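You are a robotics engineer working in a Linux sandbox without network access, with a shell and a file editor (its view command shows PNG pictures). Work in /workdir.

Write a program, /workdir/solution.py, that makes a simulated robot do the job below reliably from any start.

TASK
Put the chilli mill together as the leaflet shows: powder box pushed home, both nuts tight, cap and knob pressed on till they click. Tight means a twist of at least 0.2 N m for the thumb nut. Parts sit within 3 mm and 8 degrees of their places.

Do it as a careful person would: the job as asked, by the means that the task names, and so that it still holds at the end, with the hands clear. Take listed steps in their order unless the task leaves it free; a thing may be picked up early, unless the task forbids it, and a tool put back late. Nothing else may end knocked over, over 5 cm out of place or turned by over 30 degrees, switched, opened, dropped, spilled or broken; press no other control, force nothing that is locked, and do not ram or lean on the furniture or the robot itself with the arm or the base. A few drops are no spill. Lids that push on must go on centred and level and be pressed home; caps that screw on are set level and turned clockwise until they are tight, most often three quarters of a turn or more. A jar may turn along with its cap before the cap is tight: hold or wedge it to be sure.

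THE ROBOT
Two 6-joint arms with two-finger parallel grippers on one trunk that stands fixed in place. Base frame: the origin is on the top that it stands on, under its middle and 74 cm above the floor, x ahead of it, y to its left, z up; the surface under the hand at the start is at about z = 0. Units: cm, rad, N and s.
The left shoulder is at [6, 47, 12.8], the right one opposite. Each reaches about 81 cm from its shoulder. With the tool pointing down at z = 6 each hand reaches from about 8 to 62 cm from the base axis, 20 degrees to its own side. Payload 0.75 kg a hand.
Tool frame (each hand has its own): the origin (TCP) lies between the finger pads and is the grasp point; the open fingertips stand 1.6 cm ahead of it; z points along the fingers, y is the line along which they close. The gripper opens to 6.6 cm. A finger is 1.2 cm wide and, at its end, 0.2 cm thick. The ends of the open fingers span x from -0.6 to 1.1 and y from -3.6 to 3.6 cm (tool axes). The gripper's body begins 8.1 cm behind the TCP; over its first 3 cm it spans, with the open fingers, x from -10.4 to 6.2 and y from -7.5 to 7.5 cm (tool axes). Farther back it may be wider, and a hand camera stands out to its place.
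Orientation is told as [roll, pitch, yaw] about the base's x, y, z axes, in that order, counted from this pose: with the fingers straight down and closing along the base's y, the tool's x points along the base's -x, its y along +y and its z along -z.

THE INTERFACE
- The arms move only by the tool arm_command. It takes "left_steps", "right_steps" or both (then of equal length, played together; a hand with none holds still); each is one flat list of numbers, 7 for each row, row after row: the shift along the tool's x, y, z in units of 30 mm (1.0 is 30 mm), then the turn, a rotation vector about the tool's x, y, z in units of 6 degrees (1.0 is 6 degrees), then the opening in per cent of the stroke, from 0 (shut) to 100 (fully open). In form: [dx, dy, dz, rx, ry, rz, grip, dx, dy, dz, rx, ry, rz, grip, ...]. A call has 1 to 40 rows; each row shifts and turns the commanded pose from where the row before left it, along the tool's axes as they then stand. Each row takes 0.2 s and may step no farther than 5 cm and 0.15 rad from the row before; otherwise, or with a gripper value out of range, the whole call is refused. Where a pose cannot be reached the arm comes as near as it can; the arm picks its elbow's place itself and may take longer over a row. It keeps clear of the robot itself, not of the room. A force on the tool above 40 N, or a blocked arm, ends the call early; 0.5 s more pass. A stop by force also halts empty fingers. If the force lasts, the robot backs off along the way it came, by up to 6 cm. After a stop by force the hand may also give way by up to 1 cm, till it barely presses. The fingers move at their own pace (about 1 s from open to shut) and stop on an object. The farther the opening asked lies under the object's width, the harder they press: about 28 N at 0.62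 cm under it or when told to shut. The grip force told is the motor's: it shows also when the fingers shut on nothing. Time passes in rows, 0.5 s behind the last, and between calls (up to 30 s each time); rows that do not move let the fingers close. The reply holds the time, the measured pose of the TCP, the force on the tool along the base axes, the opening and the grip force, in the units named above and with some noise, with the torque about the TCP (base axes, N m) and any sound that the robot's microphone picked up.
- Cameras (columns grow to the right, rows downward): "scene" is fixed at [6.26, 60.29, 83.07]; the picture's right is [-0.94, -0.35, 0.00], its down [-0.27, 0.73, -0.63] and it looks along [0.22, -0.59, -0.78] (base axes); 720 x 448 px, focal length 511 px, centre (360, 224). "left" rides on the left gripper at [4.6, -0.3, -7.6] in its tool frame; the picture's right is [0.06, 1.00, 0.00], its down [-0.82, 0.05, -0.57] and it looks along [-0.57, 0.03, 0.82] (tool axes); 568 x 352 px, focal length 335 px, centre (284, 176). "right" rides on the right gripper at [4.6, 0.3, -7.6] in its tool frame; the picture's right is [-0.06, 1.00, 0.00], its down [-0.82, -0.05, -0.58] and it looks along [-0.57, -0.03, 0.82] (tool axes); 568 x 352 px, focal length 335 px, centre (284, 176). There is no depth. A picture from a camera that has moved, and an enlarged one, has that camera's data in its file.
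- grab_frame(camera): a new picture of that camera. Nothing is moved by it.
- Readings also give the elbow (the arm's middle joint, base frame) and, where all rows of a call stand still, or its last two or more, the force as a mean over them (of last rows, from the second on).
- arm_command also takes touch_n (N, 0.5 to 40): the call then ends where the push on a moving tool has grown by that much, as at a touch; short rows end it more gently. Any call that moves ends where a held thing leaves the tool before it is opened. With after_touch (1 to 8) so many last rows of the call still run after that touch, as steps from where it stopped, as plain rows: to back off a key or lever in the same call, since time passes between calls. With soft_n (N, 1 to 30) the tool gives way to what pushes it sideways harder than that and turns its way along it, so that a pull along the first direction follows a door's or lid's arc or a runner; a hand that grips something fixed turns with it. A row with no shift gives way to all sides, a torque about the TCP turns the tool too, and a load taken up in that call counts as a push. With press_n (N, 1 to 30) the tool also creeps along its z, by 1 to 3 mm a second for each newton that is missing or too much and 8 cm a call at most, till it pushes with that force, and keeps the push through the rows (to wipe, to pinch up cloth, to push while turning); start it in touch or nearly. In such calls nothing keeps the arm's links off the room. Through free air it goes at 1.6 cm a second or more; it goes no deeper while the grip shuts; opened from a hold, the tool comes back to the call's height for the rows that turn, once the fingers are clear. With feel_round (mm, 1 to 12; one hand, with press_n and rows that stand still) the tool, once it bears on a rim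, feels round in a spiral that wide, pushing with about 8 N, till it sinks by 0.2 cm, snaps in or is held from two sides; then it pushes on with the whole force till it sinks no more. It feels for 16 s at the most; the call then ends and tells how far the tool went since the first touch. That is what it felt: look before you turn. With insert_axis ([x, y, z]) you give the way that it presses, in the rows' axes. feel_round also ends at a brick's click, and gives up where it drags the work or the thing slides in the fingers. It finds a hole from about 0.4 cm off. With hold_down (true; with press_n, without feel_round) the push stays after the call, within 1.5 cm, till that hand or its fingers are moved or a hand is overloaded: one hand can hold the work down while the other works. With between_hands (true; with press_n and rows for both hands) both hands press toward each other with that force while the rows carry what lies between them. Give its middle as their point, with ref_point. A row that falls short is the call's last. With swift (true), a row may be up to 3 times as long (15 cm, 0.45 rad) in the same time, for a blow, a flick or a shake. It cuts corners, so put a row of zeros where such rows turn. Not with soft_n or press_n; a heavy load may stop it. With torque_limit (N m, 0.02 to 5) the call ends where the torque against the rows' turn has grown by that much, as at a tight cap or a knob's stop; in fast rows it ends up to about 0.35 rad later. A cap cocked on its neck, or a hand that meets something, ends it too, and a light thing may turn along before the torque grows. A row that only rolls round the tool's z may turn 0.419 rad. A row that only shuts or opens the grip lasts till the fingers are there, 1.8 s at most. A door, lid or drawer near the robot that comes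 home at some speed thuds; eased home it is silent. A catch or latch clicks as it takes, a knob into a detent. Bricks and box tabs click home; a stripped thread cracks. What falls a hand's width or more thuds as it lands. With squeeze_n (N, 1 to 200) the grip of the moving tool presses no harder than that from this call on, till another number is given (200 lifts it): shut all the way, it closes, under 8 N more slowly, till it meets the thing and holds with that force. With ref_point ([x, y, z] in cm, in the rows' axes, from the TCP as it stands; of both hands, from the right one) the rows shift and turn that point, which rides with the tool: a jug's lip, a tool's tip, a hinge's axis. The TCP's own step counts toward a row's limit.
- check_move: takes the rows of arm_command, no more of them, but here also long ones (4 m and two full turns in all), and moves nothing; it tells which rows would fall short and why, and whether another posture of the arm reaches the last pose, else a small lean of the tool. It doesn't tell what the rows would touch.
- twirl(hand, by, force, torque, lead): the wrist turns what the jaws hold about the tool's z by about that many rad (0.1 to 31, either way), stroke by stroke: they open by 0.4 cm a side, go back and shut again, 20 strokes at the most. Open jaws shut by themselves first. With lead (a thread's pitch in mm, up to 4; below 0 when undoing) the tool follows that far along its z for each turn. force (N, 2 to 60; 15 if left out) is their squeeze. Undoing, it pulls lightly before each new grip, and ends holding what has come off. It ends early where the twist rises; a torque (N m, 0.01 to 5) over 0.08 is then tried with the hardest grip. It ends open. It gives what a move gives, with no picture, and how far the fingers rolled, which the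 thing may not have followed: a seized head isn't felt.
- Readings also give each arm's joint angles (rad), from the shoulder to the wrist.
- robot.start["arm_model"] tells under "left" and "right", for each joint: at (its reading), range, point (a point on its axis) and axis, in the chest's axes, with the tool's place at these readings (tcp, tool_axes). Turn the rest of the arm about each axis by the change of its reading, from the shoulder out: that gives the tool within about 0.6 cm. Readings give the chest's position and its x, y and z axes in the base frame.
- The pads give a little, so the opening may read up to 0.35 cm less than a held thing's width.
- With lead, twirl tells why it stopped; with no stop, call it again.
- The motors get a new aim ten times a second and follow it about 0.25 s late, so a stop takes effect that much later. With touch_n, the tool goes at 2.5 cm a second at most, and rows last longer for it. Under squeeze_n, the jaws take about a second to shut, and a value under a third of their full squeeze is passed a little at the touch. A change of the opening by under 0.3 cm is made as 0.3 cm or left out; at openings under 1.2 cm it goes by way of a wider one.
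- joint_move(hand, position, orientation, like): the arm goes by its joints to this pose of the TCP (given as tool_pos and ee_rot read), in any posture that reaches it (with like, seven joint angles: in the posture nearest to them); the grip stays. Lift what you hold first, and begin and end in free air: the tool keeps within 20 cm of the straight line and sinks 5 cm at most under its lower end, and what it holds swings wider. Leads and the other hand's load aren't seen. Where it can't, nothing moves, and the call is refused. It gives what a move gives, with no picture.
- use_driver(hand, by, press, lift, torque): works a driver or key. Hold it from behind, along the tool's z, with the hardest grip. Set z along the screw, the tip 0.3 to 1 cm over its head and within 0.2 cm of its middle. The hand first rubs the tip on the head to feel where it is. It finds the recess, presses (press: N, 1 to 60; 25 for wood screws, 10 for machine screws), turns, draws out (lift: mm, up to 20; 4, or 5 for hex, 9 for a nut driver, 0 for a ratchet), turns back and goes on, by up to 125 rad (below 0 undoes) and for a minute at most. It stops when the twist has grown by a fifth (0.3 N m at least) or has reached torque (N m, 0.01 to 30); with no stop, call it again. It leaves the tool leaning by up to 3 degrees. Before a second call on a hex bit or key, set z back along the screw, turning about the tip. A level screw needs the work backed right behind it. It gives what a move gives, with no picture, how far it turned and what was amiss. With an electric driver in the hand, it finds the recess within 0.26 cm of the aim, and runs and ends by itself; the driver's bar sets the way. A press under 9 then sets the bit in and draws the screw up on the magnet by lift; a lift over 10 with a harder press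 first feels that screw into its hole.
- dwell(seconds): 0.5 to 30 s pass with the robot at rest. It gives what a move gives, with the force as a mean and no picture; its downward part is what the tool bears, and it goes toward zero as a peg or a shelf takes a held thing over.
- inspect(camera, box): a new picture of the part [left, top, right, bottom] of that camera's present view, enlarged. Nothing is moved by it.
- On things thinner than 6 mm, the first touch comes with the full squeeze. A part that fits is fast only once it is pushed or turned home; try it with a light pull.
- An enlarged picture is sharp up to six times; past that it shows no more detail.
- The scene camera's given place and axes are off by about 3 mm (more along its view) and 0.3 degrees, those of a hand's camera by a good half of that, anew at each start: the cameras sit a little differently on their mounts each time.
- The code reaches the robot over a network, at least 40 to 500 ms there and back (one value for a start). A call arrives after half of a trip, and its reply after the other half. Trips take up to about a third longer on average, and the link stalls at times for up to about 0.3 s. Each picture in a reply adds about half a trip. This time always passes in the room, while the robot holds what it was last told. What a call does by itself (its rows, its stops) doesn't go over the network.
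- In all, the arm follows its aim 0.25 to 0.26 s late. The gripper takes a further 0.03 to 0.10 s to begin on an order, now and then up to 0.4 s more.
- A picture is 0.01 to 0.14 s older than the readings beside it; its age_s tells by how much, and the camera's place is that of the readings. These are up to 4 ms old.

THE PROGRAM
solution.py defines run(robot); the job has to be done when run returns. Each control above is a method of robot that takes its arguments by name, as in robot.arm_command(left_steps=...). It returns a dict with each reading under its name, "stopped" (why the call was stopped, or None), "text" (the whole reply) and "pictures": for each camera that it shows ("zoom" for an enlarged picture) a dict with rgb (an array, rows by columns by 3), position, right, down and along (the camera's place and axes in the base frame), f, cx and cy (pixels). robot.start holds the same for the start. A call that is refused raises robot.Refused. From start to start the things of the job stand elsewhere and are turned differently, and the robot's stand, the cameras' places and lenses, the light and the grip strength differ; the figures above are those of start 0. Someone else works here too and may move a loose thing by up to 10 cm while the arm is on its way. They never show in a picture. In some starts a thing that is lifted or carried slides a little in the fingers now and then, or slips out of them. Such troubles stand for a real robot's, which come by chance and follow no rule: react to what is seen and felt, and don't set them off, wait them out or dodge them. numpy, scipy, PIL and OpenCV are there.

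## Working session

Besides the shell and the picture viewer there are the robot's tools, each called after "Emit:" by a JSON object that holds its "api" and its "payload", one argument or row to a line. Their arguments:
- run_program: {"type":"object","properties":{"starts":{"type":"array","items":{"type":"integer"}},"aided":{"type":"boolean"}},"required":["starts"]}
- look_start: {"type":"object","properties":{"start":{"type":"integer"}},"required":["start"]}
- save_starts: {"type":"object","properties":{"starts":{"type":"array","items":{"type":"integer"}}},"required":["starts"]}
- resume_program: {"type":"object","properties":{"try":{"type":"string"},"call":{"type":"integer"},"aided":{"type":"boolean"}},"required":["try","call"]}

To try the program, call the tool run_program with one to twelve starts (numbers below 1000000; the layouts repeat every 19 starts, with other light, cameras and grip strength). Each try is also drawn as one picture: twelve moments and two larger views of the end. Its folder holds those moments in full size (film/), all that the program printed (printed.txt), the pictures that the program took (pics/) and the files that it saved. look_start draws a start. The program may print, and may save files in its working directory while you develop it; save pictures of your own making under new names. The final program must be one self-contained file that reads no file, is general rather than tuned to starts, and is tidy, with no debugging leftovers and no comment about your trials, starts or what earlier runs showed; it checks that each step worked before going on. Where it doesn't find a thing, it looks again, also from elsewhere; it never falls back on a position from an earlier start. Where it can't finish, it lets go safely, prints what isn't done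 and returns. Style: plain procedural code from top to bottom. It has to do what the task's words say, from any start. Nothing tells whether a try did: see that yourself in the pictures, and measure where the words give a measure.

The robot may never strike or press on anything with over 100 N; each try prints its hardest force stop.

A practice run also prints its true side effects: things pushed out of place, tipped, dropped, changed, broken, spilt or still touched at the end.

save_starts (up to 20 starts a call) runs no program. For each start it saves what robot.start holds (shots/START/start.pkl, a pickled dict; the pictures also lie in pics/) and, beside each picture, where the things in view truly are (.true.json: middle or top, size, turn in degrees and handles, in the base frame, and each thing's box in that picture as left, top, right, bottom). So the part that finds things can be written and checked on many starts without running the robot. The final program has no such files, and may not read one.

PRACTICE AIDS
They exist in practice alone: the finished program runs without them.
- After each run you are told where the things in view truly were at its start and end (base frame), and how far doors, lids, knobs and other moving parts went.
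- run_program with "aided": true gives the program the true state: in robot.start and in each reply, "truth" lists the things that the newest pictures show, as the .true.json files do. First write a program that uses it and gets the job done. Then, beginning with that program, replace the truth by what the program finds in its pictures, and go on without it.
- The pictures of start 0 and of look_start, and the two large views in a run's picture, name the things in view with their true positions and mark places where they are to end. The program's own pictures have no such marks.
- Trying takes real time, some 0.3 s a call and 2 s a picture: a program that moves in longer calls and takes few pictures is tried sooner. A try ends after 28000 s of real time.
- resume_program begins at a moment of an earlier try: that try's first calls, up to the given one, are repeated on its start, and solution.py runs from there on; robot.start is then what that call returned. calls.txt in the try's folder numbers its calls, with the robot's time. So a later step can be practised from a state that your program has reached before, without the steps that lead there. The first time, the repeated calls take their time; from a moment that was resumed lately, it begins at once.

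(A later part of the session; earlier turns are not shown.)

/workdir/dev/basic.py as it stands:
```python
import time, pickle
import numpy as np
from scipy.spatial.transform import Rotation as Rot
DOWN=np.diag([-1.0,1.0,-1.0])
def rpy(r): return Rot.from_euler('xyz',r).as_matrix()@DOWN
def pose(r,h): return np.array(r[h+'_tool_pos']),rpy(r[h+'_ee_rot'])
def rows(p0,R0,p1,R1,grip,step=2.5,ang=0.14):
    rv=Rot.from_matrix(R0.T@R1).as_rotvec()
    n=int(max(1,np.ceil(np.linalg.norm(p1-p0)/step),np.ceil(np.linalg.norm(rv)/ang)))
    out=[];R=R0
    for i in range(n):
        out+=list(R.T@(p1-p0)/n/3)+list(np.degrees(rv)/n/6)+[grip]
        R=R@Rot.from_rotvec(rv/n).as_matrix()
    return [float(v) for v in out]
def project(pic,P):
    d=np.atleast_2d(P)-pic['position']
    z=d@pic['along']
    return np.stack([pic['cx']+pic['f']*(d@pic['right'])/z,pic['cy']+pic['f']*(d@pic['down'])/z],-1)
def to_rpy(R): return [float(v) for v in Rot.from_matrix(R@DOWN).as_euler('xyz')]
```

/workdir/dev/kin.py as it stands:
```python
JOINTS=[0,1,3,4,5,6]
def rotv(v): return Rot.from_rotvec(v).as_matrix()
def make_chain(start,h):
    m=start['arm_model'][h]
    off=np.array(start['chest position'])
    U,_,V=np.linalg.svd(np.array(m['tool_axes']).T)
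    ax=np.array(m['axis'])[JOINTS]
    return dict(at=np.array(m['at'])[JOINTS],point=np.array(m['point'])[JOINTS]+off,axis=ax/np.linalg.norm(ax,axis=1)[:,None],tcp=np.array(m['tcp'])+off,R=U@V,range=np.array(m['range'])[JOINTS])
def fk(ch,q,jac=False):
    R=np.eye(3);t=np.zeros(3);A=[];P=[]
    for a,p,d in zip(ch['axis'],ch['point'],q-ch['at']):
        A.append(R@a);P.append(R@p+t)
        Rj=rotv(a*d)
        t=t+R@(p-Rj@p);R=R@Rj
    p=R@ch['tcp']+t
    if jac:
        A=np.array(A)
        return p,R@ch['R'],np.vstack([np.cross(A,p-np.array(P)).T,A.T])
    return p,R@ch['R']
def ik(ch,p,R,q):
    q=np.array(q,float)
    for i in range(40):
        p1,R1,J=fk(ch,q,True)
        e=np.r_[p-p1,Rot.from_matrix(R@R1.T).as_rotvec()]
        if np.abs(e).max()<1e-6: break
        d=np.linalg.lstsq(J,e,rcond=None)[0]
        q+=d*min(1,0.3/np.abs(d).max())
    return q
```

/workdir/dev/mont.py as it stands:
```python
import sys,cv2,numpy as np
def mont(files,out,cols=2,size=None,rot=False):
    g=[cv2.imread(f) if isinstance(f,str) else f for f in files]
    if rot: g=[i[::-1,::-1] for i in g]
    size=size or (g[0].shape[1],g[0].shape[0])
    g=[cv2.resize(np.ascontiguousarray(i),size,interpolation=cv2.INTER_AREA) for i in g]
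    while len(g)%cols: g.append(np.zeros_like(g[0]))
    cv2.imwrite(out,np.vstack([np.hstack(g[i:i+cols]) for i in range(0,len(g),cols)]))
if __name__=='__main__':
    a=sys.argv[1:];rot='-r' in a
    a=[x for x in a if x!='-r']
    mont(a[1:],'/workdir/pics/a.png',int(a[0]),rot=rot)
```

View /workdir/pics/a.png

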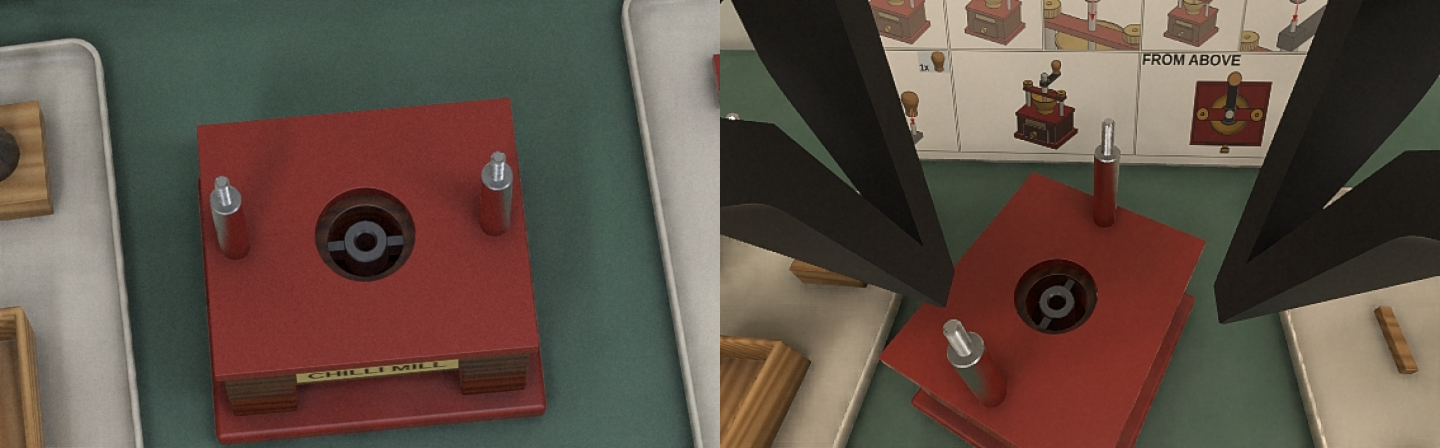

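```bash
cd /workdir; cat > dev/meas.py <<'E'
import json,cv2,numpy as np,sys
from scipy.spatial.transform import Rotation as Rot
from scipy.optimize import least_squares
from scipy.ndimage import map_coordinates
np.set_printoptions(precision=3,suppress=True,linewidth=200)
def load(path):
    d=json.load(open(path.replace('.png','.json')))
    p={k:np.array(v) if isinstance(v,list) else v for k,v in d.items()}
    p['rgb']=cv2.imread(path)[...,::-1].copy(); return p
def Rz(a): return Rot.from_euler('z',a).as_matrix()
def camR(p):
    U,_,V=np.linalg.svd(np.stack([p['right'],p['down'],p['along']],1)); return U@V
def proj(p,X):
    d=(X-p['position'])@camR(p); return np.stack([p['cx']+p['f']*d[...,0]/d[...,2],p['cy']+p['f']*d[...,1]/d[...,2]],-1)
def ray(p,uv): return camR(p)@np.array([(uv[0]-p['cx'])/p['f'],(uv[1]-p['cy'])/p['f'],1])
def onz(p,uv,z):
    d=ray(p,uv); return p['position']+d*(z-p['position'][2])/d[2]
def height(p,uv,xy):
    d=ray(p,uv); t=(np.array(xy)-p['position'][:2])@d[:2]/(d[:2]@d[:2]); X=p['position']+t*d
    return X[2], np.cross(np.r_[d[:2]/np.linalg.norm(d[:2]),0],np.r_[X[:2]-xy,0])[2]
E
python3 - <<'E'
import sys; sys.path.insert(0,'/workdir/dev')
from meas import *
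p=load('/workdir/runs/004_start9/pics/003_zoom.png'); c=np.array([31.2,2.5,0]);R=Rz(np.radians(-7))
for z in (8.2,8.6,9):
  print(z,[((onz(p,uv,z)-c)@R)[:2] for uv in [(147,205),(324,305),(563,209),(384,127),(252,243),(451,173),(354,210)]])
p=load('/workdir/runs/004_start7/pics/003_zoom.png'); c=np.array([36.8,-6.8,0]);R=Rz(np.radians(-92))
for z in (8.2,8.6,9):
  print(z,[((onz(p,uv,z)-c)@R)[:2] for uv in [(198,126),(510,99),(537,343),(213,377),(235,244),(495,221),(365,234),(315,236)]])
E
```

```text
8.2 [array([-6.254,  7.042]), array([-6.416, -5.21 ]), array([ 7.348, -5.076]), array([7.351, 6.763]), array([-5.099,  1.101]), array([6.201, 0.881]), array([0.326, 0.769])]
8.6 [array([-6.747,  6.349]), array([-6.907, -5.796]), array([ 6.736, -5.662]), array([6.738, 6.072]), array([-5.602,  0.46 ]), array([5.598, 0.242]), array([-0.225,  0.131])]
9 [array([-7.239,  5.655]), array([-7.399, -6.381]), array([ 6.123, -6.249]), array([6.126, 5.38 ]), array([-6.105, -0.182]), array([ 4.996, -0.397]), array([-0.775, -0.508])]
8.2 [array([-6.692,  5.123]), array([7.058, 5.149]), array([ 7.047, -6.207]), array([-6.791, -6.457]), array([-5.453, -0.536]), array([ 5.824, -0.509]), array([ 0.171, -0.591]), array([-1.987, -0.485])]
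8.6 [array([-6.668,  4.947]), array([7.027, 4.973]), array([ 7.016, -6.338]), array([-6.766, -6.586]), array([-5.433, -0.689]), array([ 5.798, -0.662]), array([ 0.168, -0.744]), array([-1.982, -0.639])]
9 [array([-6.644,  4.771]), array([6.996, 4.797]), array([ 6.984, -6.468]), array([-6.741, -6.715]), array([-5.414, -0.843]), array([ 5.772, -0.815]), array([ 0.164, -0.897]), array([-1.976, -0.792])]
```

```bash
cd /workdir; cat > dev/edges0.py <<'E'
from meas import *
def box(lo,hi,**k): return dict(kind='box',lo=np.array(lo,float),hi=np.array(hi,float),**k)
def lathe(profile,at=(0,0),rims=None,**k): return dict(kind='lathe',profile=np.array(profile,float),at=np.array([at[0],at[1],0.0]),rims=range(len(profile)) if rims is None else rims,**k)
def blocked(solids,X,eye,margin=0.04):
    D=eye-X; L=np.linalg.norm(D,axis=1); D=D/L[:,None]; hit=np.zeros(len(X),bool)
    with np.errstate(all='ignore'):
      for s in solids:
        if s.get('ghost'): continue
        if s['kind']=='box':
            a=(s['lo']+0.01-X)/D;b=(s['hi']-0.01-X)/D
            t0=np.minimum(a,b).max(1);t1=np.maximum(a,b).min(1)
            hit|=(t1>np.maximum(t0,margin))&(t0<L)
        else:
            P=X-s['at']
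            for (r0,z0),(r1,z1) in zip(s['profile'][:-1],s['profile'][1:]):
                if abs(z1-z0)<1e-6:
                    t=(z0-P[:,2])/D[:,2]; r=np.linalg.norm(P[:,:2]+t[:,None]*D[:,:2],axis=1)
                    hit|=(t>margin)&(t<L)&(r>min(r0,r1))&(r<max(r0,r1)-0.01)
                    continue
                k=(r1-r0)/(z1-z0); rp=r0-0.015+k*(P[:,2]-z0); rd=k*D[:,2]
                A=D[:,0]**2+D[:,1]**2-rd**2;B=P[:,0]*D[:,0]+P[:,1]*D[:,1]-rp*rd;C=P[:,0]**2+P[:,1]**2-rp**2
                root=np.sqrt(B*B-A*C)
                for t in ((-B-root)/A,(-B+root)/A):
                    z=P[:,2]+t*D[:,2]
                    hit|=(t>margin)&(t<L)&(z>min(z0,z1))&(z<max(z0,z1))
    return hit
def outline(solids,eye,step=0.3,counts=None):
    X=[];T=[];I=[]
    def N(L):
        if counts is not None and len(X)<len(counts): return counts[len(X)]
        return max(2,int(L/step))
    def seg(a,b,i):
        n=N(np.linalg.norm(b-a)); X.append(a+((np.arange(n)+.5)/n)[:,None]*(b-a));T.append(np.tile((b-a)/np.linalg.norm(b-a),(n,1)));I.append(np.full(n,i))
    for i,s in enumerate(solids):
        if s.get('plain'): continue
        if s['kind']=='box':
            c=np.array([s['lo'],s['hi']])
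            for ax in range(3):
                for u in (0,1):
                    for v in (0,1):
                        k=[0,0,0];k[(ax+1)%3]=u;k[(ax+2)%3]=v
                        if s.get('top') and (ax==2 or k[2]==0): continue
                        a=c[k,[0,1,2]];b=a.copy();b[ax]=c[1,ax];seg(a,b,i)
        else:
            pr=s['profile']
            for j in s['rims']:
                r,z=pr[j]
                if r<0.01: continue
                n=N(12.6*r);a=np.arange(n)*2*np.pi/n
                X.append(s['at']+np.stack([r*np.cos(a),r*np.sin(a),z+0*a],1));T.append(np.stack([-np.sin(a),np.cos(a),0*a],1));I.append(np.full(n,i))
            e=eye-s['at'];d=np.hypot(e[0],e[1]);b=np.arctan2(e[1],e[0])
            for (r0,z0),(r1,z1) in zip(pr[:-1],pr[1:]):
                if z1<=z0+1e-6: continue
                c=np.clip((r0+(r1-r0)/(z1-z0)*(e[2]-z0))/d,-1,1)
                for sg in (-1,1):
                    a=b+sg*np.arccos(c);u=np.array([np.cos(a),np.sin(a),0])
                    seg(s['at']+r0*u+[0,0,z0],s['at']+r1*u+[0,0,z1],i if abs(c)<1 else -1)
    return np.vstack(X),np.vstack(T),np.concatenate(I),[len(x) for x in X]
def M(v):
    T=np.eye(4);T[:3,:3]=Rot.from_rotvec(v[3:6]).as_matrix();T[:3,3]=v[:3];return T
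def app(T,X): return X@T[:3,:3].T+T[:3,3]
def points(p,solids,T,step,counts=None):
    eye=app(np.linalg.inv(T),p['position']);X,D,I,cn=outline(solids,eye,step,counts)
    u=proj(p,app(T,X));t=proj(p,app(T,X+0.01*D))-u;t/=np.linalg.norm(t,axis=1)[:,None]+1e-12
    return X,u,np.stack([t[:,1],-t[:,0]],1),I,cn,eye
def search(p,u,n,L):
    if 'g' not in p: p['g']=cv2.GaussianBlur(np.sqrt(p['rgb'].astype(np.float32)/255),(0,0),0.7)
    o=np.arange(-L-1,L+1.01,0.5);t=np.stack([-n[:,1],n[:,0]],1);pr=0
    for k in (-1.5,0,1.5):
        q=(u+k*t)[:,None]+o[None,:,None]*n[:,None]-0.5
        pr=pr+cv2.remap(p['g'],q[...,0].astype(np.float32),q[...,1].astype(np.float32),cv2.INTER_LINEAR,borderMode=cv2.BORDER_REPLICATE)/3
    g=np.linalg.norm(pr[:,2:]-pr[:,:-2],axis=2);o=o[1:-1]
    pk=(g[:,1:-1]>=g[:,2:])&(g[:,1:-1]>g[:,:-2])
    sc=np.minimum(g[:,1:-1],0.06)*pk*np.exp(-0.5*(o[1:-1]/(0.7*L))**2)
    j=sc.argmax(1)+1;i=np.arange(len(u));a,b,c=g[i,j-1],g[i,j],g[i,j+1]
    off=o[j]+0.25*(a-c)/np.minimum(a-2*b+c,-1e-9)
    return off,(b>0.015)&(sc.max(1)>0)
def fingermask(p):
    if 'fm' not in p: p['fm']=np.zeros(p['rgb'].shape[:2],bool)
    return p['fm']
def visible(p,solids,X,u,I,eye):
    h,w=p['rgb'].shape[:2]
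    ok=(I>=0)&(u[:,0]>3)&(u[:,1]>3)&(u[:,0]<w-3)&(u[:,1]<h-3)&~blocked(solids,X,eye)
    k=np.where(ok)[0];ok[k]&=~fingermask(p)[u[k,1].astype(int),u[k,0].astype(int)]
    return ok
def bundle(pics,poses,model,dims,free,Ls=(12,8,5,3,2,2),step=0.3,prior=None):
    poses=[T.copy() for T in poses];dims=dict(dims)
    for L in Ls:
        cor=[]
        for p,T in zip(pics,poses):
            s=model(dims);X,u,n,I,cn,eye=points(p,s,T,step);ok=visible(p,s,X,u,I,eye)
            off,good=search(p,u,n,L);ok&=good;cor.append((ok,u+off[:,None]*n,n,cn))
        def res(x):
            d=dict(dims,**dict(zip(free,x)));s=model(d);o=[(x[:len(free)]-x0[:len(free)])*3]
            for i,(p,T,(ok,m,n,cn)) in enumerate(zip(pics,poses,cor)):
                v=x[len(free)+6*i:][:6]
                u=points(p,s,T@M(v),step,cn)[1];o.append(((u-m)*n).sum(1)[ok]);o.append(v*(prior if prior is not None else np.array([.3,.3,.3,3,3,3])))
            return np.concatenate(o)
        x0=np.r_[[dims[k] for k in free],np.zeros(6*len(pics))]
        r=least_squares(res,x0,loss='cauchy',f_scale=max(0.4,L/5),max_nfev=8,x_scale='jac')
        dims.update(zip(free,r.x));poses=[T@M(r.x[len(free)+6*i:][:6]) for i,T in enumerate(poses)]
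    return poses,dims,np.median(np.abs(r.fun))
def draw(p,solids,T,step=0.15,k=1):
    X,u,n,I,cn,eye=points(p,solids,T,step);ok=visible(p,solids,X,u,I,eye)
    im=cv2.resize(p['rgb'][...,::-1],None,fx=k,fy=k,interpolation=cv2.INTER_CUBIC)
    for a in u[ok]: im[int(a[1]*k),int(a[0]*k)]=(0,255,0)
    return im
E
cat > dev/m_mill.py <<'E'
from edges0 import *
from mont import mont
def mill(d):
    return [box([-7.5,-6.5,0],[7.5,6.5,d['zb']],plain=True),
      box([-d['bx'],-d['by'],d['zb']],[-d['ox'],d['by'],d['zo']],plain=True),box([d['ox'],-d['by'],d['zb']],[d['bx'],d['by'],d['zo']],plain=True),
      box([-d['bx'],-d['by'],d['zb']],[d['bx'],d['by'],d['zu']]),
      box([-d['ox'],-d['by']-0.001,d['zb']],[d['ox'],-d['by'],d['zo']],ghost=True),
      box([-d['lx'],-d['by']-0.02,d['l0']],[d['lx'],-d['by']-0.019,d['l1']],ghost=True),
      box([-d['Bx'],-d['By'],d['z0']],[d['Bx'],d['By'],d['zB']],ghost=True),
      box([-d['tx'],-d['ty'],d['zu']],[d['tx'],d['ty'],d['zt']]),
      lathe([(d['rr'],d['zt']+.001)],ghost=True)]+[
      lathe([(d['rp'],d['zt']),(d['rp'],d['zs']),(d['rs'],d['zs']),(d['rs'],d['ze']),(0,d['ze'])],at=(s*d['px'],0)) for s in (-1,1)]
D=dict(zb=1.2,z0=0,zB=1.2,Bx=7.5,By=6.5,bx=6.6,by=5.5,ox=3.9,zo=4.9,lx=3.6,l0=5.3,l1=6.8,zu=8.0,zt=8.6,tx=6.9,ty=5.8,rr=2.15,rp=0.65,rs=0.3,zs=14,ze=15.7,px=5.6)
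if __name__=='__main__':
    pics=[];poses=[]
    for s,c,y in [(9,[31.2,2.5],-7),(7,[36.8,-6.8],-92),(13,[37.4,8.2],79),(15,[38.7,-2.6],141)]:
        pics.append(load(f'/workdir/runs/004_start{s}/pics/003_zoom.png'));poses.append(M(np.r_[c,0,0,0,np.radians(y)]))
    poses,_,e=bundle(pics,poses,mill,D,[],Ls=(25,15,10))
    free=[k for k in D if k not in ('ze',)]
    poses,d,e=bundle(pics,poses,mill,D,free,Ls=(10,7,5,3,2))
    print({k:round(float(v),3) for k,v in d.items()},e);print([T[:3,3] for T in poses])
    mont([draw(p,mill(d),T,0.08) for p,T in zip(pics,poses)],'/workdir/pics/a.png')
E
cd dev; time python3 m_mill.py
```

```text
{'zb': 1.35, 'z0': 0.173, 'zB': 1.342, 'Bx': 7.519, 'By': 6.376, 'bx': 6.665, 'by': 5.409, 'ox': 3.735, 'zo': 5.082, 'lx': 3.564, 'l0': 5.29, 'l1': 6.541, 'zu': 7.752, 'zt': 8.511, 'tx': 6.96, 'ty': 5.789, 'rr': 2.166, 'rp': 0.646, 'rs': 0.199, 'zs': 13.827, 'ze': 15.7, 'px': 5.661} 0.2980762867282046
[array([30.784,  2.501,  0.237]), array([36.578, -6.991, -0.932]), array([36.8  ,  8.556,  0.211]), array([39.277, -1.406, -0.912])]
real	0m24.757s
user	0m29.721s
sys	0m0.168s
```

View /workdir/pics/a.png

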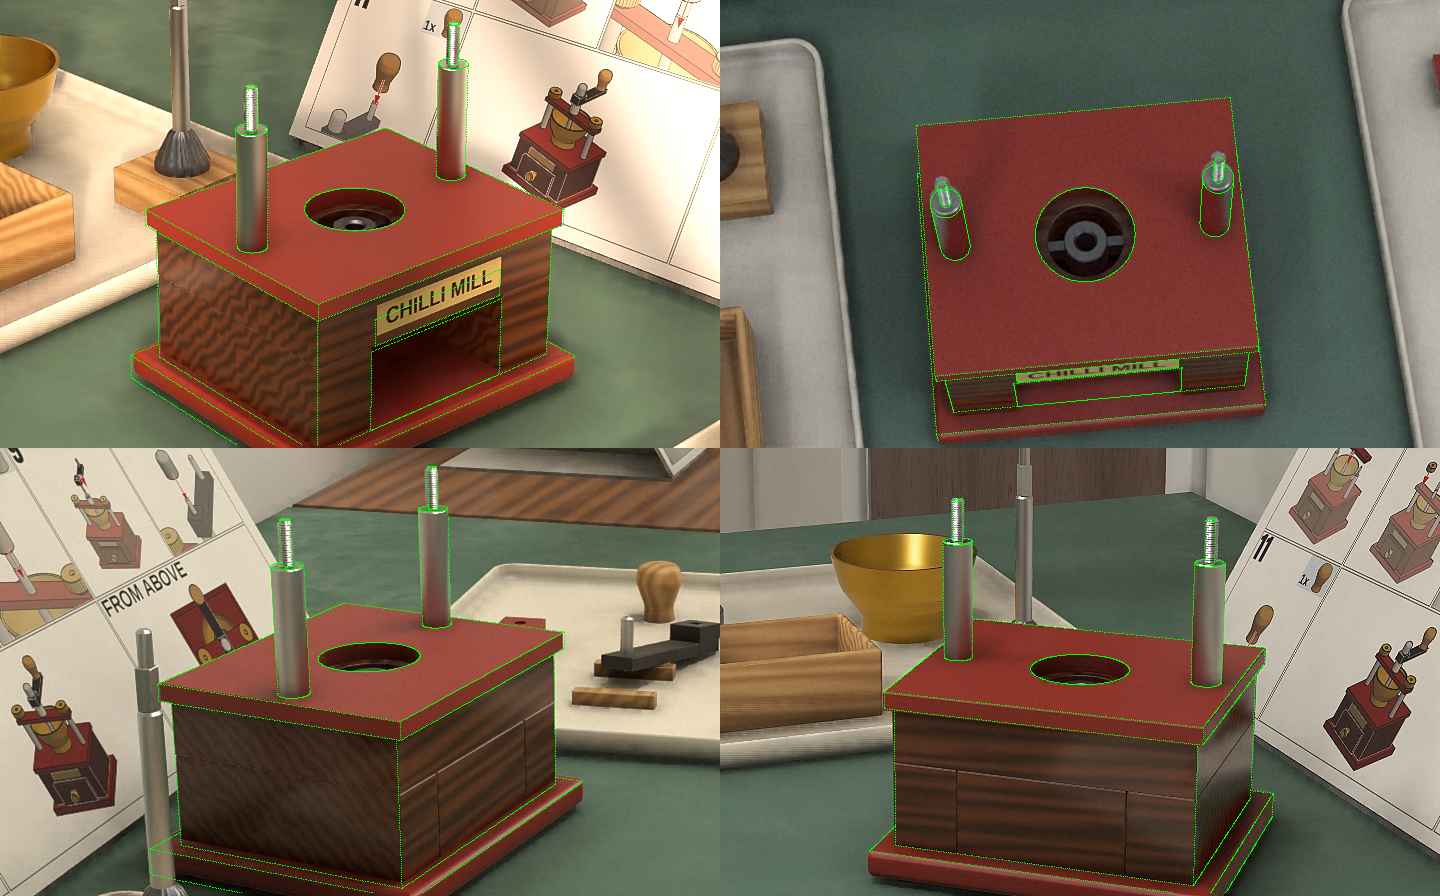

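```bash
cd /workdir/dev; cat > m_mill.py <<'E'
from edges0 import *
from mont import mont
def mill(d):
    return [box([-7.5,-7,0],[7.5,6,d['zb']-.1],plain=True),
      box([-d['bx'],-d['by'],d['zb']],[d['bx'],d['by'],d['zu']]),
      box([-d['ox'],-d['by']-0.001,d['zb']],[d['ox'],-d['by'],d['zo']],ghost=True),
      box([-d['lx'],-d['by']-0.02,d['l0']],[d['lx'],-d['by']-0.019,d['l1']],ghost=True),
      box([-d['Bx'],-d['Bf'],d['z0']],[d['Bx'],d['By'],d['zB']],ghost=True),
      box([-d['tx'],-d['tf'],d['zu']],[d['tx'],d['ty'],d['zt']]),
      lathe([(d['rr'],d['zt']+.001)],ghost=True)]+[
      lathe([(d['rp'],d['zt']),(d['rp'],d['zs']),(d['rs'],d['zs']),(d['rs'],d['ze']),(0,d['ze'])],at=(s*d['px'],0)) for s in (-1,1)]
D=dict(zb=1.2,z0=0.1,zB=1.1,Bx=7.45,By=6,Bf=7,bx=6.6,by=5.4,ox=3.7,zo=5.0,lx=3.55,l0=5.3,l1=7.1,zu=7.7,zt=8.45,tx=6.9,ty=5.7,tf=5.7,rr=2.15,rp=0.65,rs=0.28,zs=13.7,ze=15.55,px=5.6)
if __name__=='__main__':
    pics=[];poses=[]
    for s,c,y in [(9,[31.2,2.5],-7),(7,[36.8,-6.8],-92),(13,[37.4,8.2],79),(15,[38.7,-2.6],141)]:
        pics.append(load(f'/workdir/runs/004_start{s}/pics/003_zoom.png'));poses.append(M(np.r_[c,0,0,0,np.radians(y)])@M([0,.5,0,0,0,0]))
    P0=[T.copy() for T in poses]
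    poses,_,e=bundle(pics,poses,mill,D,[],Ls=(25,15,10))
    for f in ['004','045']:
        p=load(f'/workdir/runs/006_start10/pics/{f}_left.png');p['fm']=cv2.dilate((cv2.blur(p['rgb'].max(2),(5,5))<55).astype('u1'),np.ones((7,7)))>0
        p['fm'][100:160,270:340]=0
        T=M(np.r_[31.2,9.5,0,0,0,np.radians(-27)])@M([0,.5,0,0,0,0]);P0.append(T)
        pics.append(p);poses+=bundle([p],[T],mill,D,[],Ls=(40,30,25,15,10,6))[0]
    free=[k for k in D if k not in ('px','z0','rs')]
    poses,d,e=bundle(pics,poses,mill,D,free,Ls=(7,5,3,2))
    print({k:round(float(v),3) for k,v in d.items()},e);print([(T[:3,3]-T0[:3,3]) for T,T0 in zip(poses,P0)])
    mont([draw(p,mill(d),T,0.08) for p,T in list(zip(pics,poses))[::5]],'/workdir/pics/a.png')
E
time python3 m_mill.py
```

```text
Traceback (most recent call last):
  File "/workdir/dev/m_mill.py", line 20, in <module>
    p=load(f'/workdir/runs/006_start10/pics/{f}_left.png');p['fm']=cv2.dilate((cv2.blur(p['rgb'].max(2),(5,5))<55).astype('u1'),np.ones((7,7)))>0
  File "/workdir/dev/meas.py", line 7, in load
    d=json.load(open(path.replace('.png','.json')))
                ~~~~^^^^^^^^^^^^^^^^^^^^^^^^^^^^^^
FileNotFoundError: [Errno 2] No such file or directory: '/workdir/runs/006_start10/pics/045_left.json'

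real	0m8.333s
user	0m10.336s
sys	0m0.175s
```

View /workdir/pics/a.png

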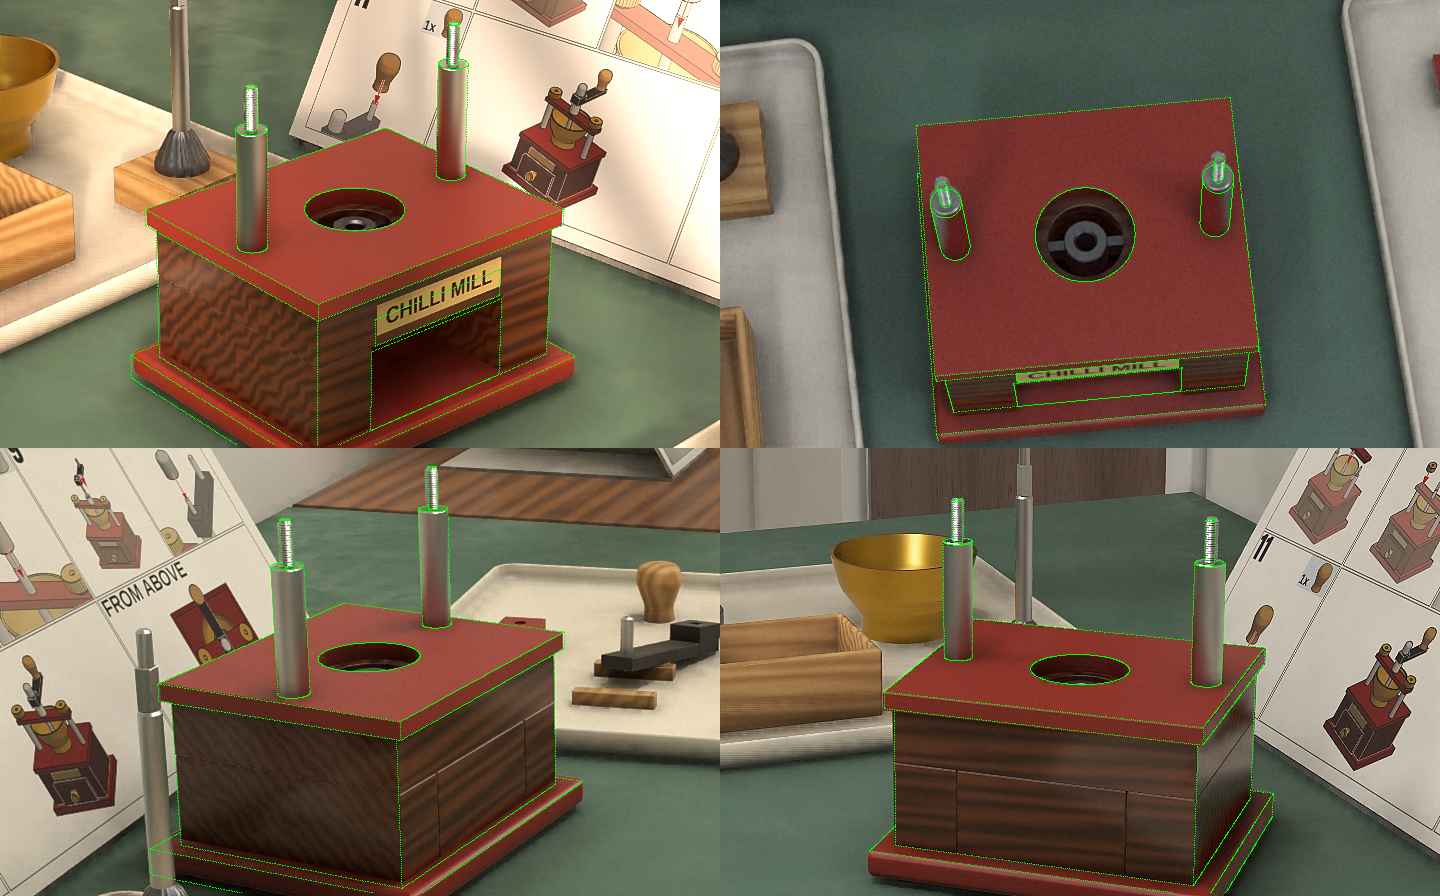

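```bash
cd /workdir/dev; ls ../runs/006_start10/pics | grep png | tr '\n' ' '; F=$(ls ../runs/006_start10/pics | grep left.png | sed -n 25p | cut -c1-3); sed -i "s/'045'/'$F'/" m_mill.py; time python3 m_mill.py
```

```text
000_left.png 000_right.png 000_scene.png 004_left.png 007_left.png 009_left.png 012_left.png 014_left.png 016_left.png 019_left.png 021_left.png 023_left.png 026_left.png 028_left.png 030_left.png 033_left.png 035_left.png 037_left.png 040_left.png 042_left.png 044_left.png 047_left.png 049_left.png 051_left.png 054_left.png 056_left.png 058_left.png 061_left.png 063_left.png 065_left.png 068_left.png 070_left.png 072_left.png 075_left.png 077_left.png 079_left.png 082_left.png 084_left.png 086_left.png 089_left.png 091_left.png 093_left.png 096_left.png 098_left.png {'zb': 1.201, 'z0': 0.1, 'zB': 1.189, 'Bx': 7.296, 'By': 6.451, 'Bf': 7.127, 'bx': 6.571, 'by': 5.469, 'ox': 3.684, 'zo': 4.962, 'lx': 3.561, 'l0': 4.979, 'l1': 6.842, 'zu': 7.401, 'zt': 8.157, 'tx': 6.886, 'ty': 5.796, 'tf': 5.797, 'rr': 2.154, 'rp': 0.647, 'rs': 0.28, 'zs': 13.416, 'ze': 15.243, 'px': 5.6} 0.2643747853873276
[array([-0.394, -0.465,  0.568]), array([-0.19 , -0.156,  0.963]), array([ 0.007, -0.043,  0.476]), array([ 0.322,  0.232, -0.111]), array([-1.036,  0.18 , -0.237]), array([-0.958,  0.053, -0.139])]
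real	0m35.631s
user	0m40.386s
sys	0m0.168s
```

View /workdir/pics/a.png

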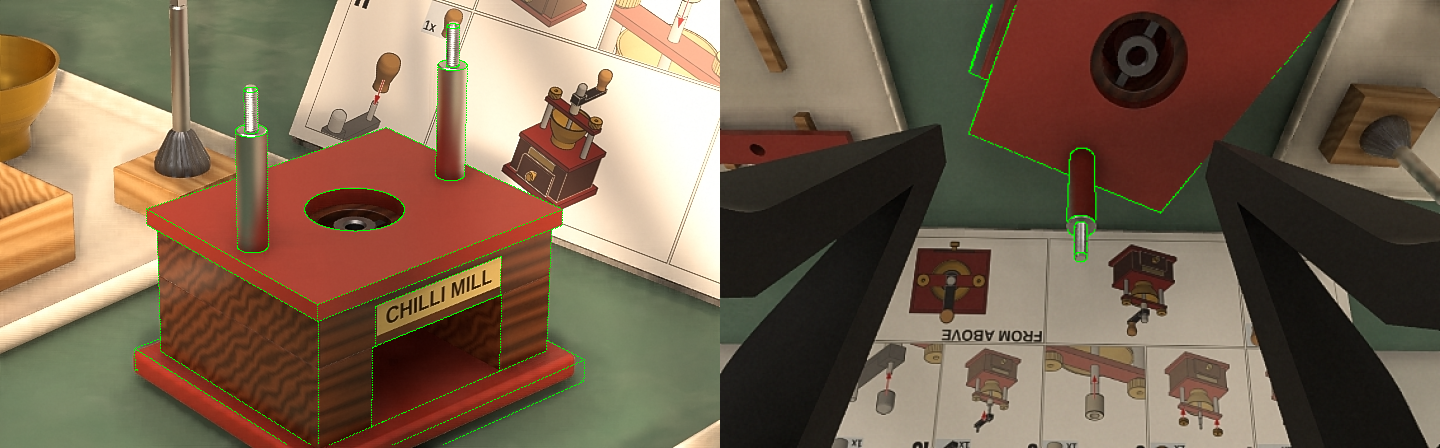

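```bash
cd /workdir; cat dev/basic.py dev/kin.py > solution.py; cat >> solution.py <<'E'
def run(robot):
    r=robot.start
    T={t['name']:np.array(t['centre']) for t in r['truth']}
    ch={h:make_chain(r,h) for h in ('left','right')}
    cmd={h:pose(r,h) for h in ch}
    log=[]
    def go(h,p,o,grip=100):
        p=np.array(p,float);R=rpy(o) if len(o)==3 and np.ndim(o)==1 else o
        w=p-20*R[:,2]-np.array([6,47 if h=='left' else -47,12.8])
        if np.linalg.norm(w)>59.5: print('far',h,p,o);return None
        a=rows(*cmd[h],p,R,grip,step=4.5,ang=0.145)+[0,0,0,0,0,0,grip]*2
        r=robot.arm_command(**{h+'_steps':a});cmd[h]=(p,R)
        if r['stopped']: print(r['stopped'])
        return r
    def shot(h,r,tag,box=None):
        if r is None: return
        pic=robot.grab_frame(camera=h)['pictures'][h] if box is None else robot.inspect(camera=h,box=box)['pictures']['zoom']
        log.append((h,tag,cmd[h],{k:v for k,v in r.items() if k!='truth'},pic))
    m=T['chilli mill']
    go('right',[25,-35,28],[0,0,0])
    for h,s in (('left',1),('right',-1)):
        for yaw,tilt,back,z in [(0,0,6,22),(-.6,0,7,22),(-1.2,0,8,22),(-1.2,.3,10,24),(-1.2,-.2,6,20),(-1.9,0,6,21),(-1.2,0,11,28),(-1.2,.6,12,19),(-.6,.4,12,22),(0,.4,10,20),(0.4,0,4,20),(0,0,6,22)]:
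            yaw*=s;d=np.array([np.cos(yaw),np.sin(yaw),0])
            p=np.r_[m[:2],z]-back*d+np.array([0,2*s,0])
            shot(h,go(h,p,[0,-tilt,yaw]),'mill')
        r=go(h,[14,s*25,22],[0,0,0])
        for g in (100,75,50,25,0):
            r=go(h,[14,s*25,22],[0,-.3,0],g);r=robot.dwell(seconds=0.5);shot(h,r,'finger')
        go(h,[25,s*35,25],[0,0,0])
    def part(h,n,z,back,yaw=0,tilt=0,zoom=2):
        d=np.array([np.cos(yaw),np.sin(yaw),0]);c=T[n]
        r=go(h,np.r_[c[:2],z]-back*d,[0,-tilt,yaw])
        if r is None: return
        shot(h,r,n)
        if zoom:
            u=project(log[-1][4],c)[0];w,hh=284/zoom,176/zoom;u=np.clip(u,[w,hh],[568-w,352-hh])
            shot(h,r,n+' zoom',[float(v) for v in (u[0]-w,u[1]-hh,u[0]+w,u[1]+hh)])
    part('left','ring burr',7,3);part('left','ring burr',7,8,0,.5);part('left','brass hopper',12,4,zoom=0);part('left','brass hopper',10,10,0,.4,zoom=0);part('left','powder box',14,4,zoom=0);part('left','powder box',12,6,-1.57,zoom=0)
    go('left',[25,28,22],[0,0,0]);part('left','burr spindle',19,3,0,0,zoom=2);part('left','burr spindle',16,9,0,.5,zoom=0);go('left',[25,35,25],[0,0,0])
    for n in ('thumb nut','white spacer','domed cap','wooden crank knob'): part('right',n,7,3,zoom=2.5)
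    part('right','red bridge bar',10,4,zoom=0);part('right','black crank',10,4,zoom=2)
    pickle.dump((robot.start,log),open('log.pkl','wb'))
E
```

```text
(no output)
```

Emit:
{"api": "run_program", "payload": {
  "starts": [18],
  "aided": true
}}

```text
start 18: the program ran to its end; ended at 143 s after 121 calls; force stops 0; side effects: none; picture: runs/007_start18/film.png
truly, at the start (base frame, cm): chilli mill middle [25.5, 2.0, 7.9], turned 158.0 degrees; powder box middle [25.9, 23.3, 2.4], turned -88.0 degrees; burr spindle middle [40.0, 21.2, 7.5], turned -88.0 degrees; ring burr middle [24.6, 35.3, 1.5], turned -88.0 degrees; brass hopper middle [37.2, 34.1, 2.8], turned -88.0 degrees; red bridge bar middle [39.9, -22.4, 1.6], turned -89.0 degrees; white spacer middle [24.1, -30.8, 1.4], turned -89.0 degrees; black crank middle [40.0, -43.2, 2.8], turned -136.0 degrees; thumb nut middle [23.8, -17.8, 1.1], turned -89.0 degrees; thumb nut middle [24.0, -24.3, 1.1], turned -89.0 degrees; domed cap middle [24.3, -36.8, 1.4], turned -89.0 degrees; wooden crank knob middle [33.7, -35.6, 2.2], turned -89.0 degrees; leaflet middle [58.5, 0.1, 13.3], turned -89.0 degrees; crank tray middle [31.6, -27.6, 0.7], turned -89.0 degrees; burr tray middle [31.8, 31.0, 1.2], turned -88.0 degrees
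truly, at the end (base frame, cm): chilli mill middle [25.5, 2.0, 7.9], turned 158.0 degrees; powder box middle [25.9, 23.3, 2.4], turned -88.0 degrees; burr spindle middle [40.0, 21.2, 7.5], turned -88.0 degrees; brass hopper middle [37.2, 34.1, 2.8], turned -88.0 degrees; red bridge bar middle [39.9, -22.4, 1.6], turned -89.0 degrees; white spacer middle [24.1, -30.8, 1.4], turned -89.0 degrees; black crank middle [40.0, -43.2, 2.8], turned -136.0 degrees; thumb nut middle [23.8, -17.8, 1.1], turned -89.0 degrees; thumb nut middle [24.0, -24.3, 1.1], turned -89.0 degrees; domed cap middle [24.3, -36.8, 1.4], turned -89.0 degrees; wooden crank knob middle [33.7, -35.6, 2.2], turned -89.0 degrees; crank tray middle [31.6, -27.6, 0.7], turned -89.0 degrees; burr tray middle [31.8, 31.0, 1.2], turned -88.0 degrees
```

```bash
cd /workdir; cat runs/007_start18/printed.txt; python3 - <<'E'
import sys; sys.path.insert(0,'/workdir/dev')
import pickle
from mont import *
st,log=pickle.load(open('/workdir/runs/007_start18/log.pkl','rb'))
print([(i,l[0][0],l[1]) for i,l in enumerate(log)])
sel=[l[4]['rgb'][...,::-1] for l in log if l[1] not in('mill','finger') and not (l[1]+' zoom' in [m[1] for m in log] and l[1]!='burr spindle')]
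mont(sel,'pics/a.png',3,rot=True)
E
```

```text
[(0, 'l', 'mill'), (1, 'l', 'mill'), (2, 'l', 'mill'), (3, 'l', 'mill'), (4, 'l', 'mill'), (5, 'l', 'mill'), (6, 'l', 'mill'), (7, 'l', 'mill'), (8, 'l', 'mill'), (9, 'l', 'mill'), (10, 'l', 'mill'), (11, 'l', 'mill'), (12, 'l', 'finger'), (13, 'l', 'finger'), (14, 'l', 'finger'), (15, 'l', 'finger'), (16, 'l', 'finger'), (17, 'r', 'mill'), (18, 'r', 'mill'), (19, 'r', 'mill'), (20, 'r', 'mill'), (21, 'r', 'mill'), (22, 'r', 'mill'), (23, 'r', 'mill'), (24, 'r', 'mill'), (25, 'r', 'mill'), (26, 'r', 'mill'), (27, 'r', 'mill'), (28, 'r', 'mill'), (29, 'r', 'finger'), (30, 'r', 'finger'), (31, 'r', 'finger'), (32, 'r', 'finger'), (33, 'r', 'finger'), (34, 'l', 'ring burr'), (35, 'l', 'ring burr zoom'), (36, 'l', 'ring burr'), (37, 'l', 'ring burr zoom'), (38, 'l', 'brass hopper'), (39, 'l', 'brass hopper'), (40, 'l', 'powder box'), (41, 'l', 'powder box'), (42, 'l', 'burr spindle'), (43, 'l', 'burr spindle zoom'), (44, 'l', 'burr spindle'), (45, 'r', 'thumb nut'), (46, 'r', 'thumb nut zoom'), (47, 'r', 'white spacer'), (48, 'r', 'white spacer zoom'), (49, 'r', 'domed cap'), (50, 'r', 'domed cap zoom'), (51, 'r', 'wooden crank knob'), (52, 'r', 'wooden crank knob zoom'), (53, 'r', 'red bridge bar'), (54, 'r', 'black crank'), (55, 'r', 'black crank zoom')]
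```

View /workdir/pics/a.png

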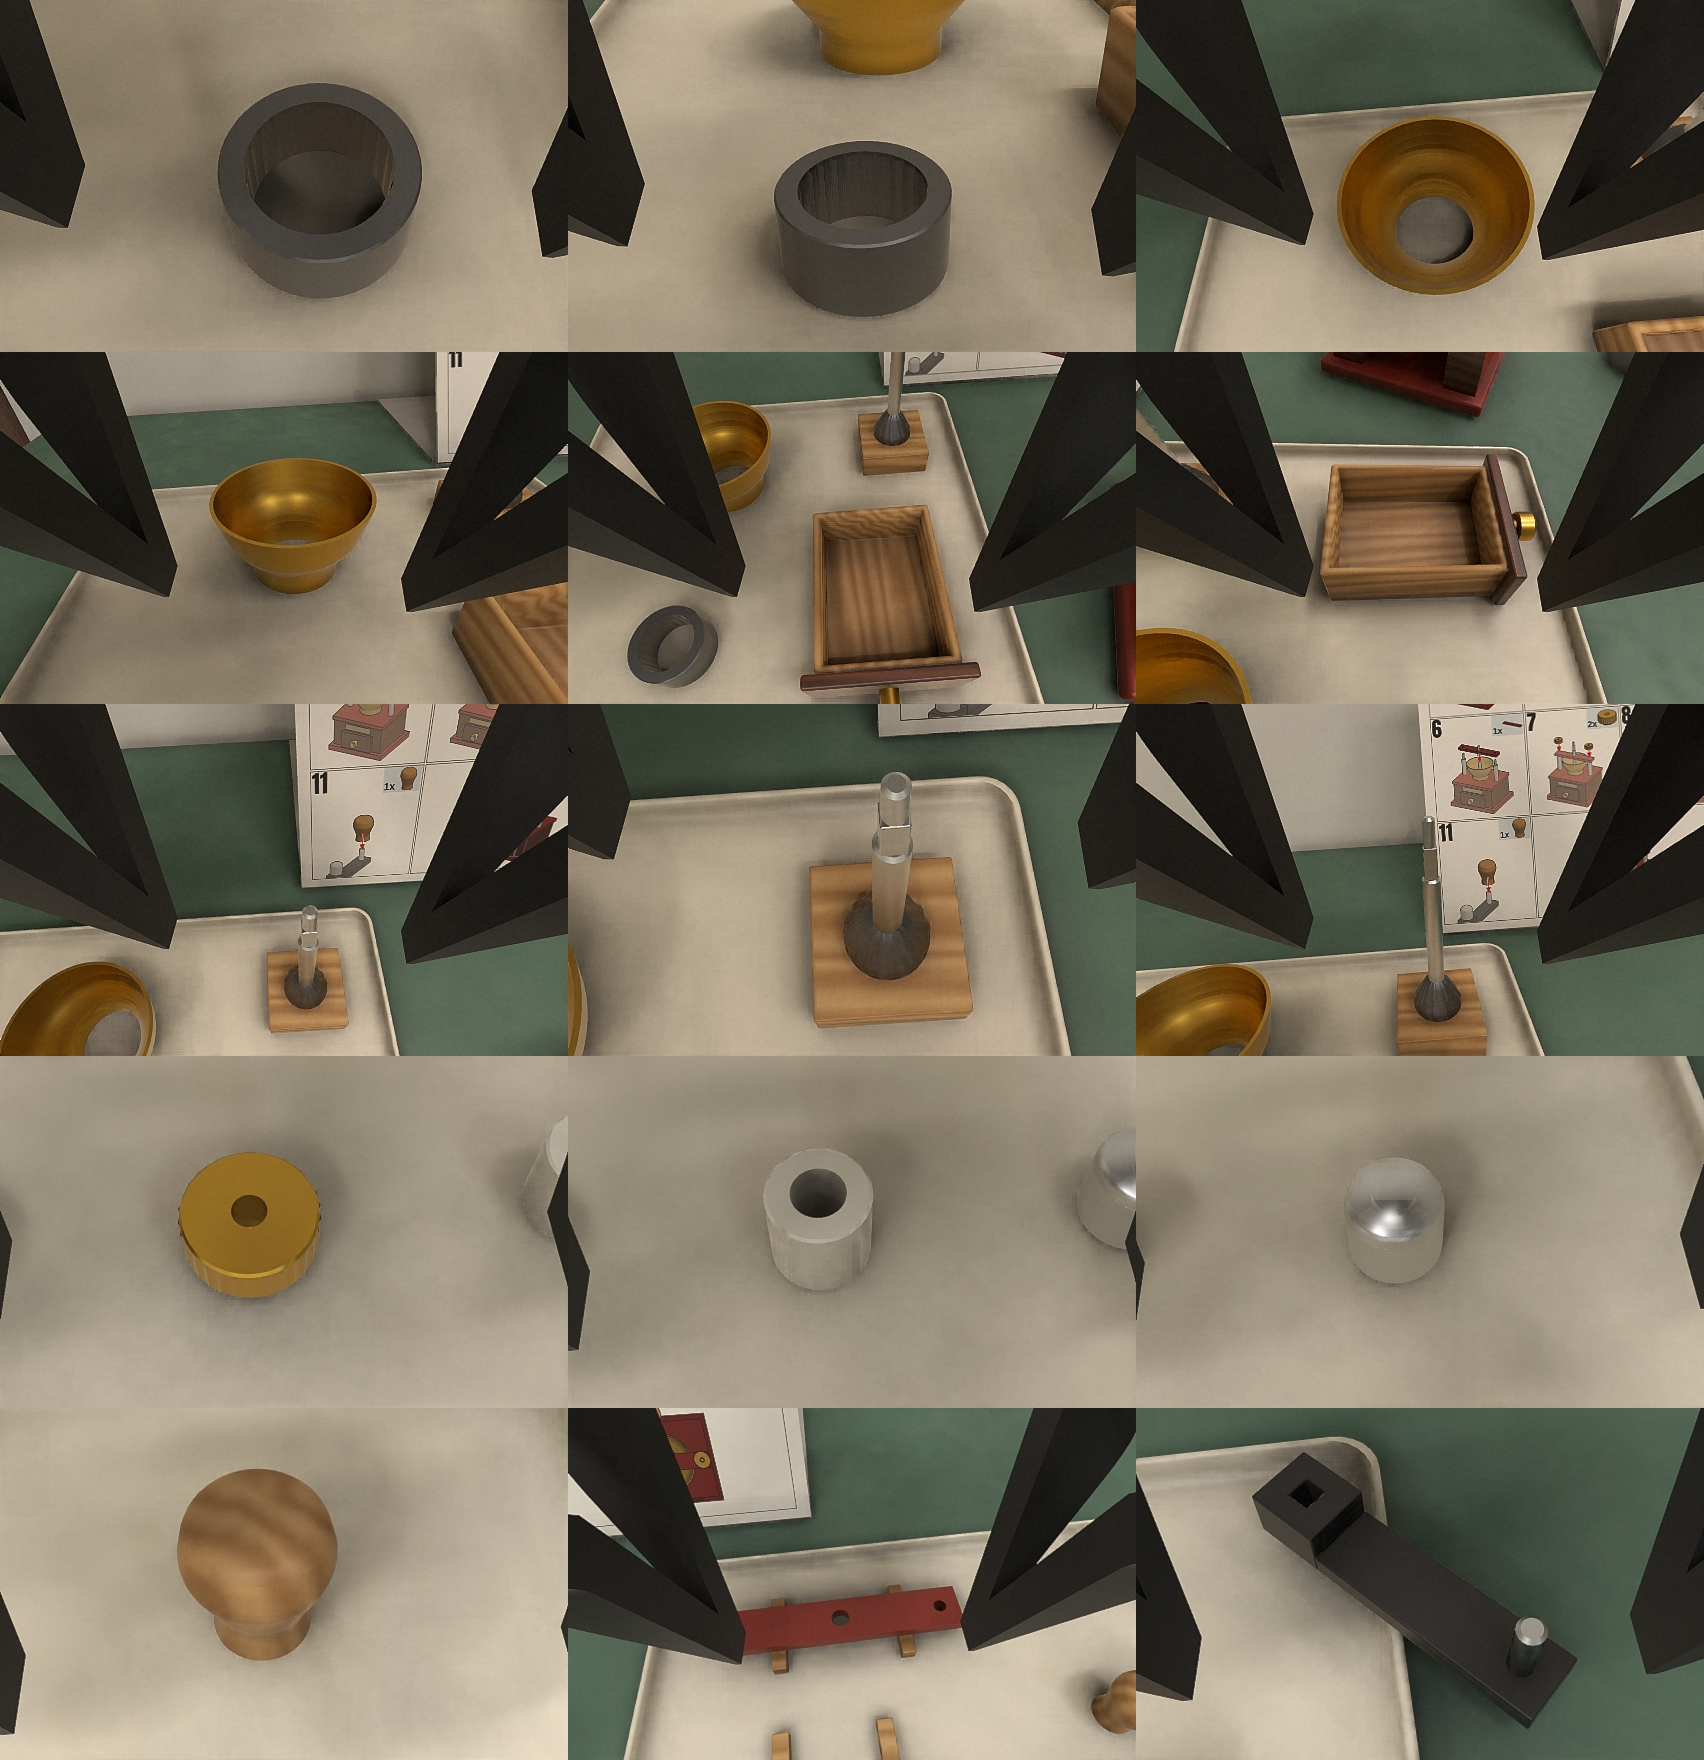

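```bash
cd /workdir; python3 - <<'E'
import sys; sys.path.insert(0,'/workdir/dev')
import pickle
from mont import *
st,log=pickle.load(open('/workdir/runs/007_start18/log.pkl','rb'))
print([log[i][3]['left_width'] for i in range(12,17)])
mont([log[i][4]['rgb'][...,::-1] for i in (12,14,16,29,31,33)],'pics/a.png',3)
E
```

```text
[6.59, 5.0, 3.3, 1.6, 0.0]
```

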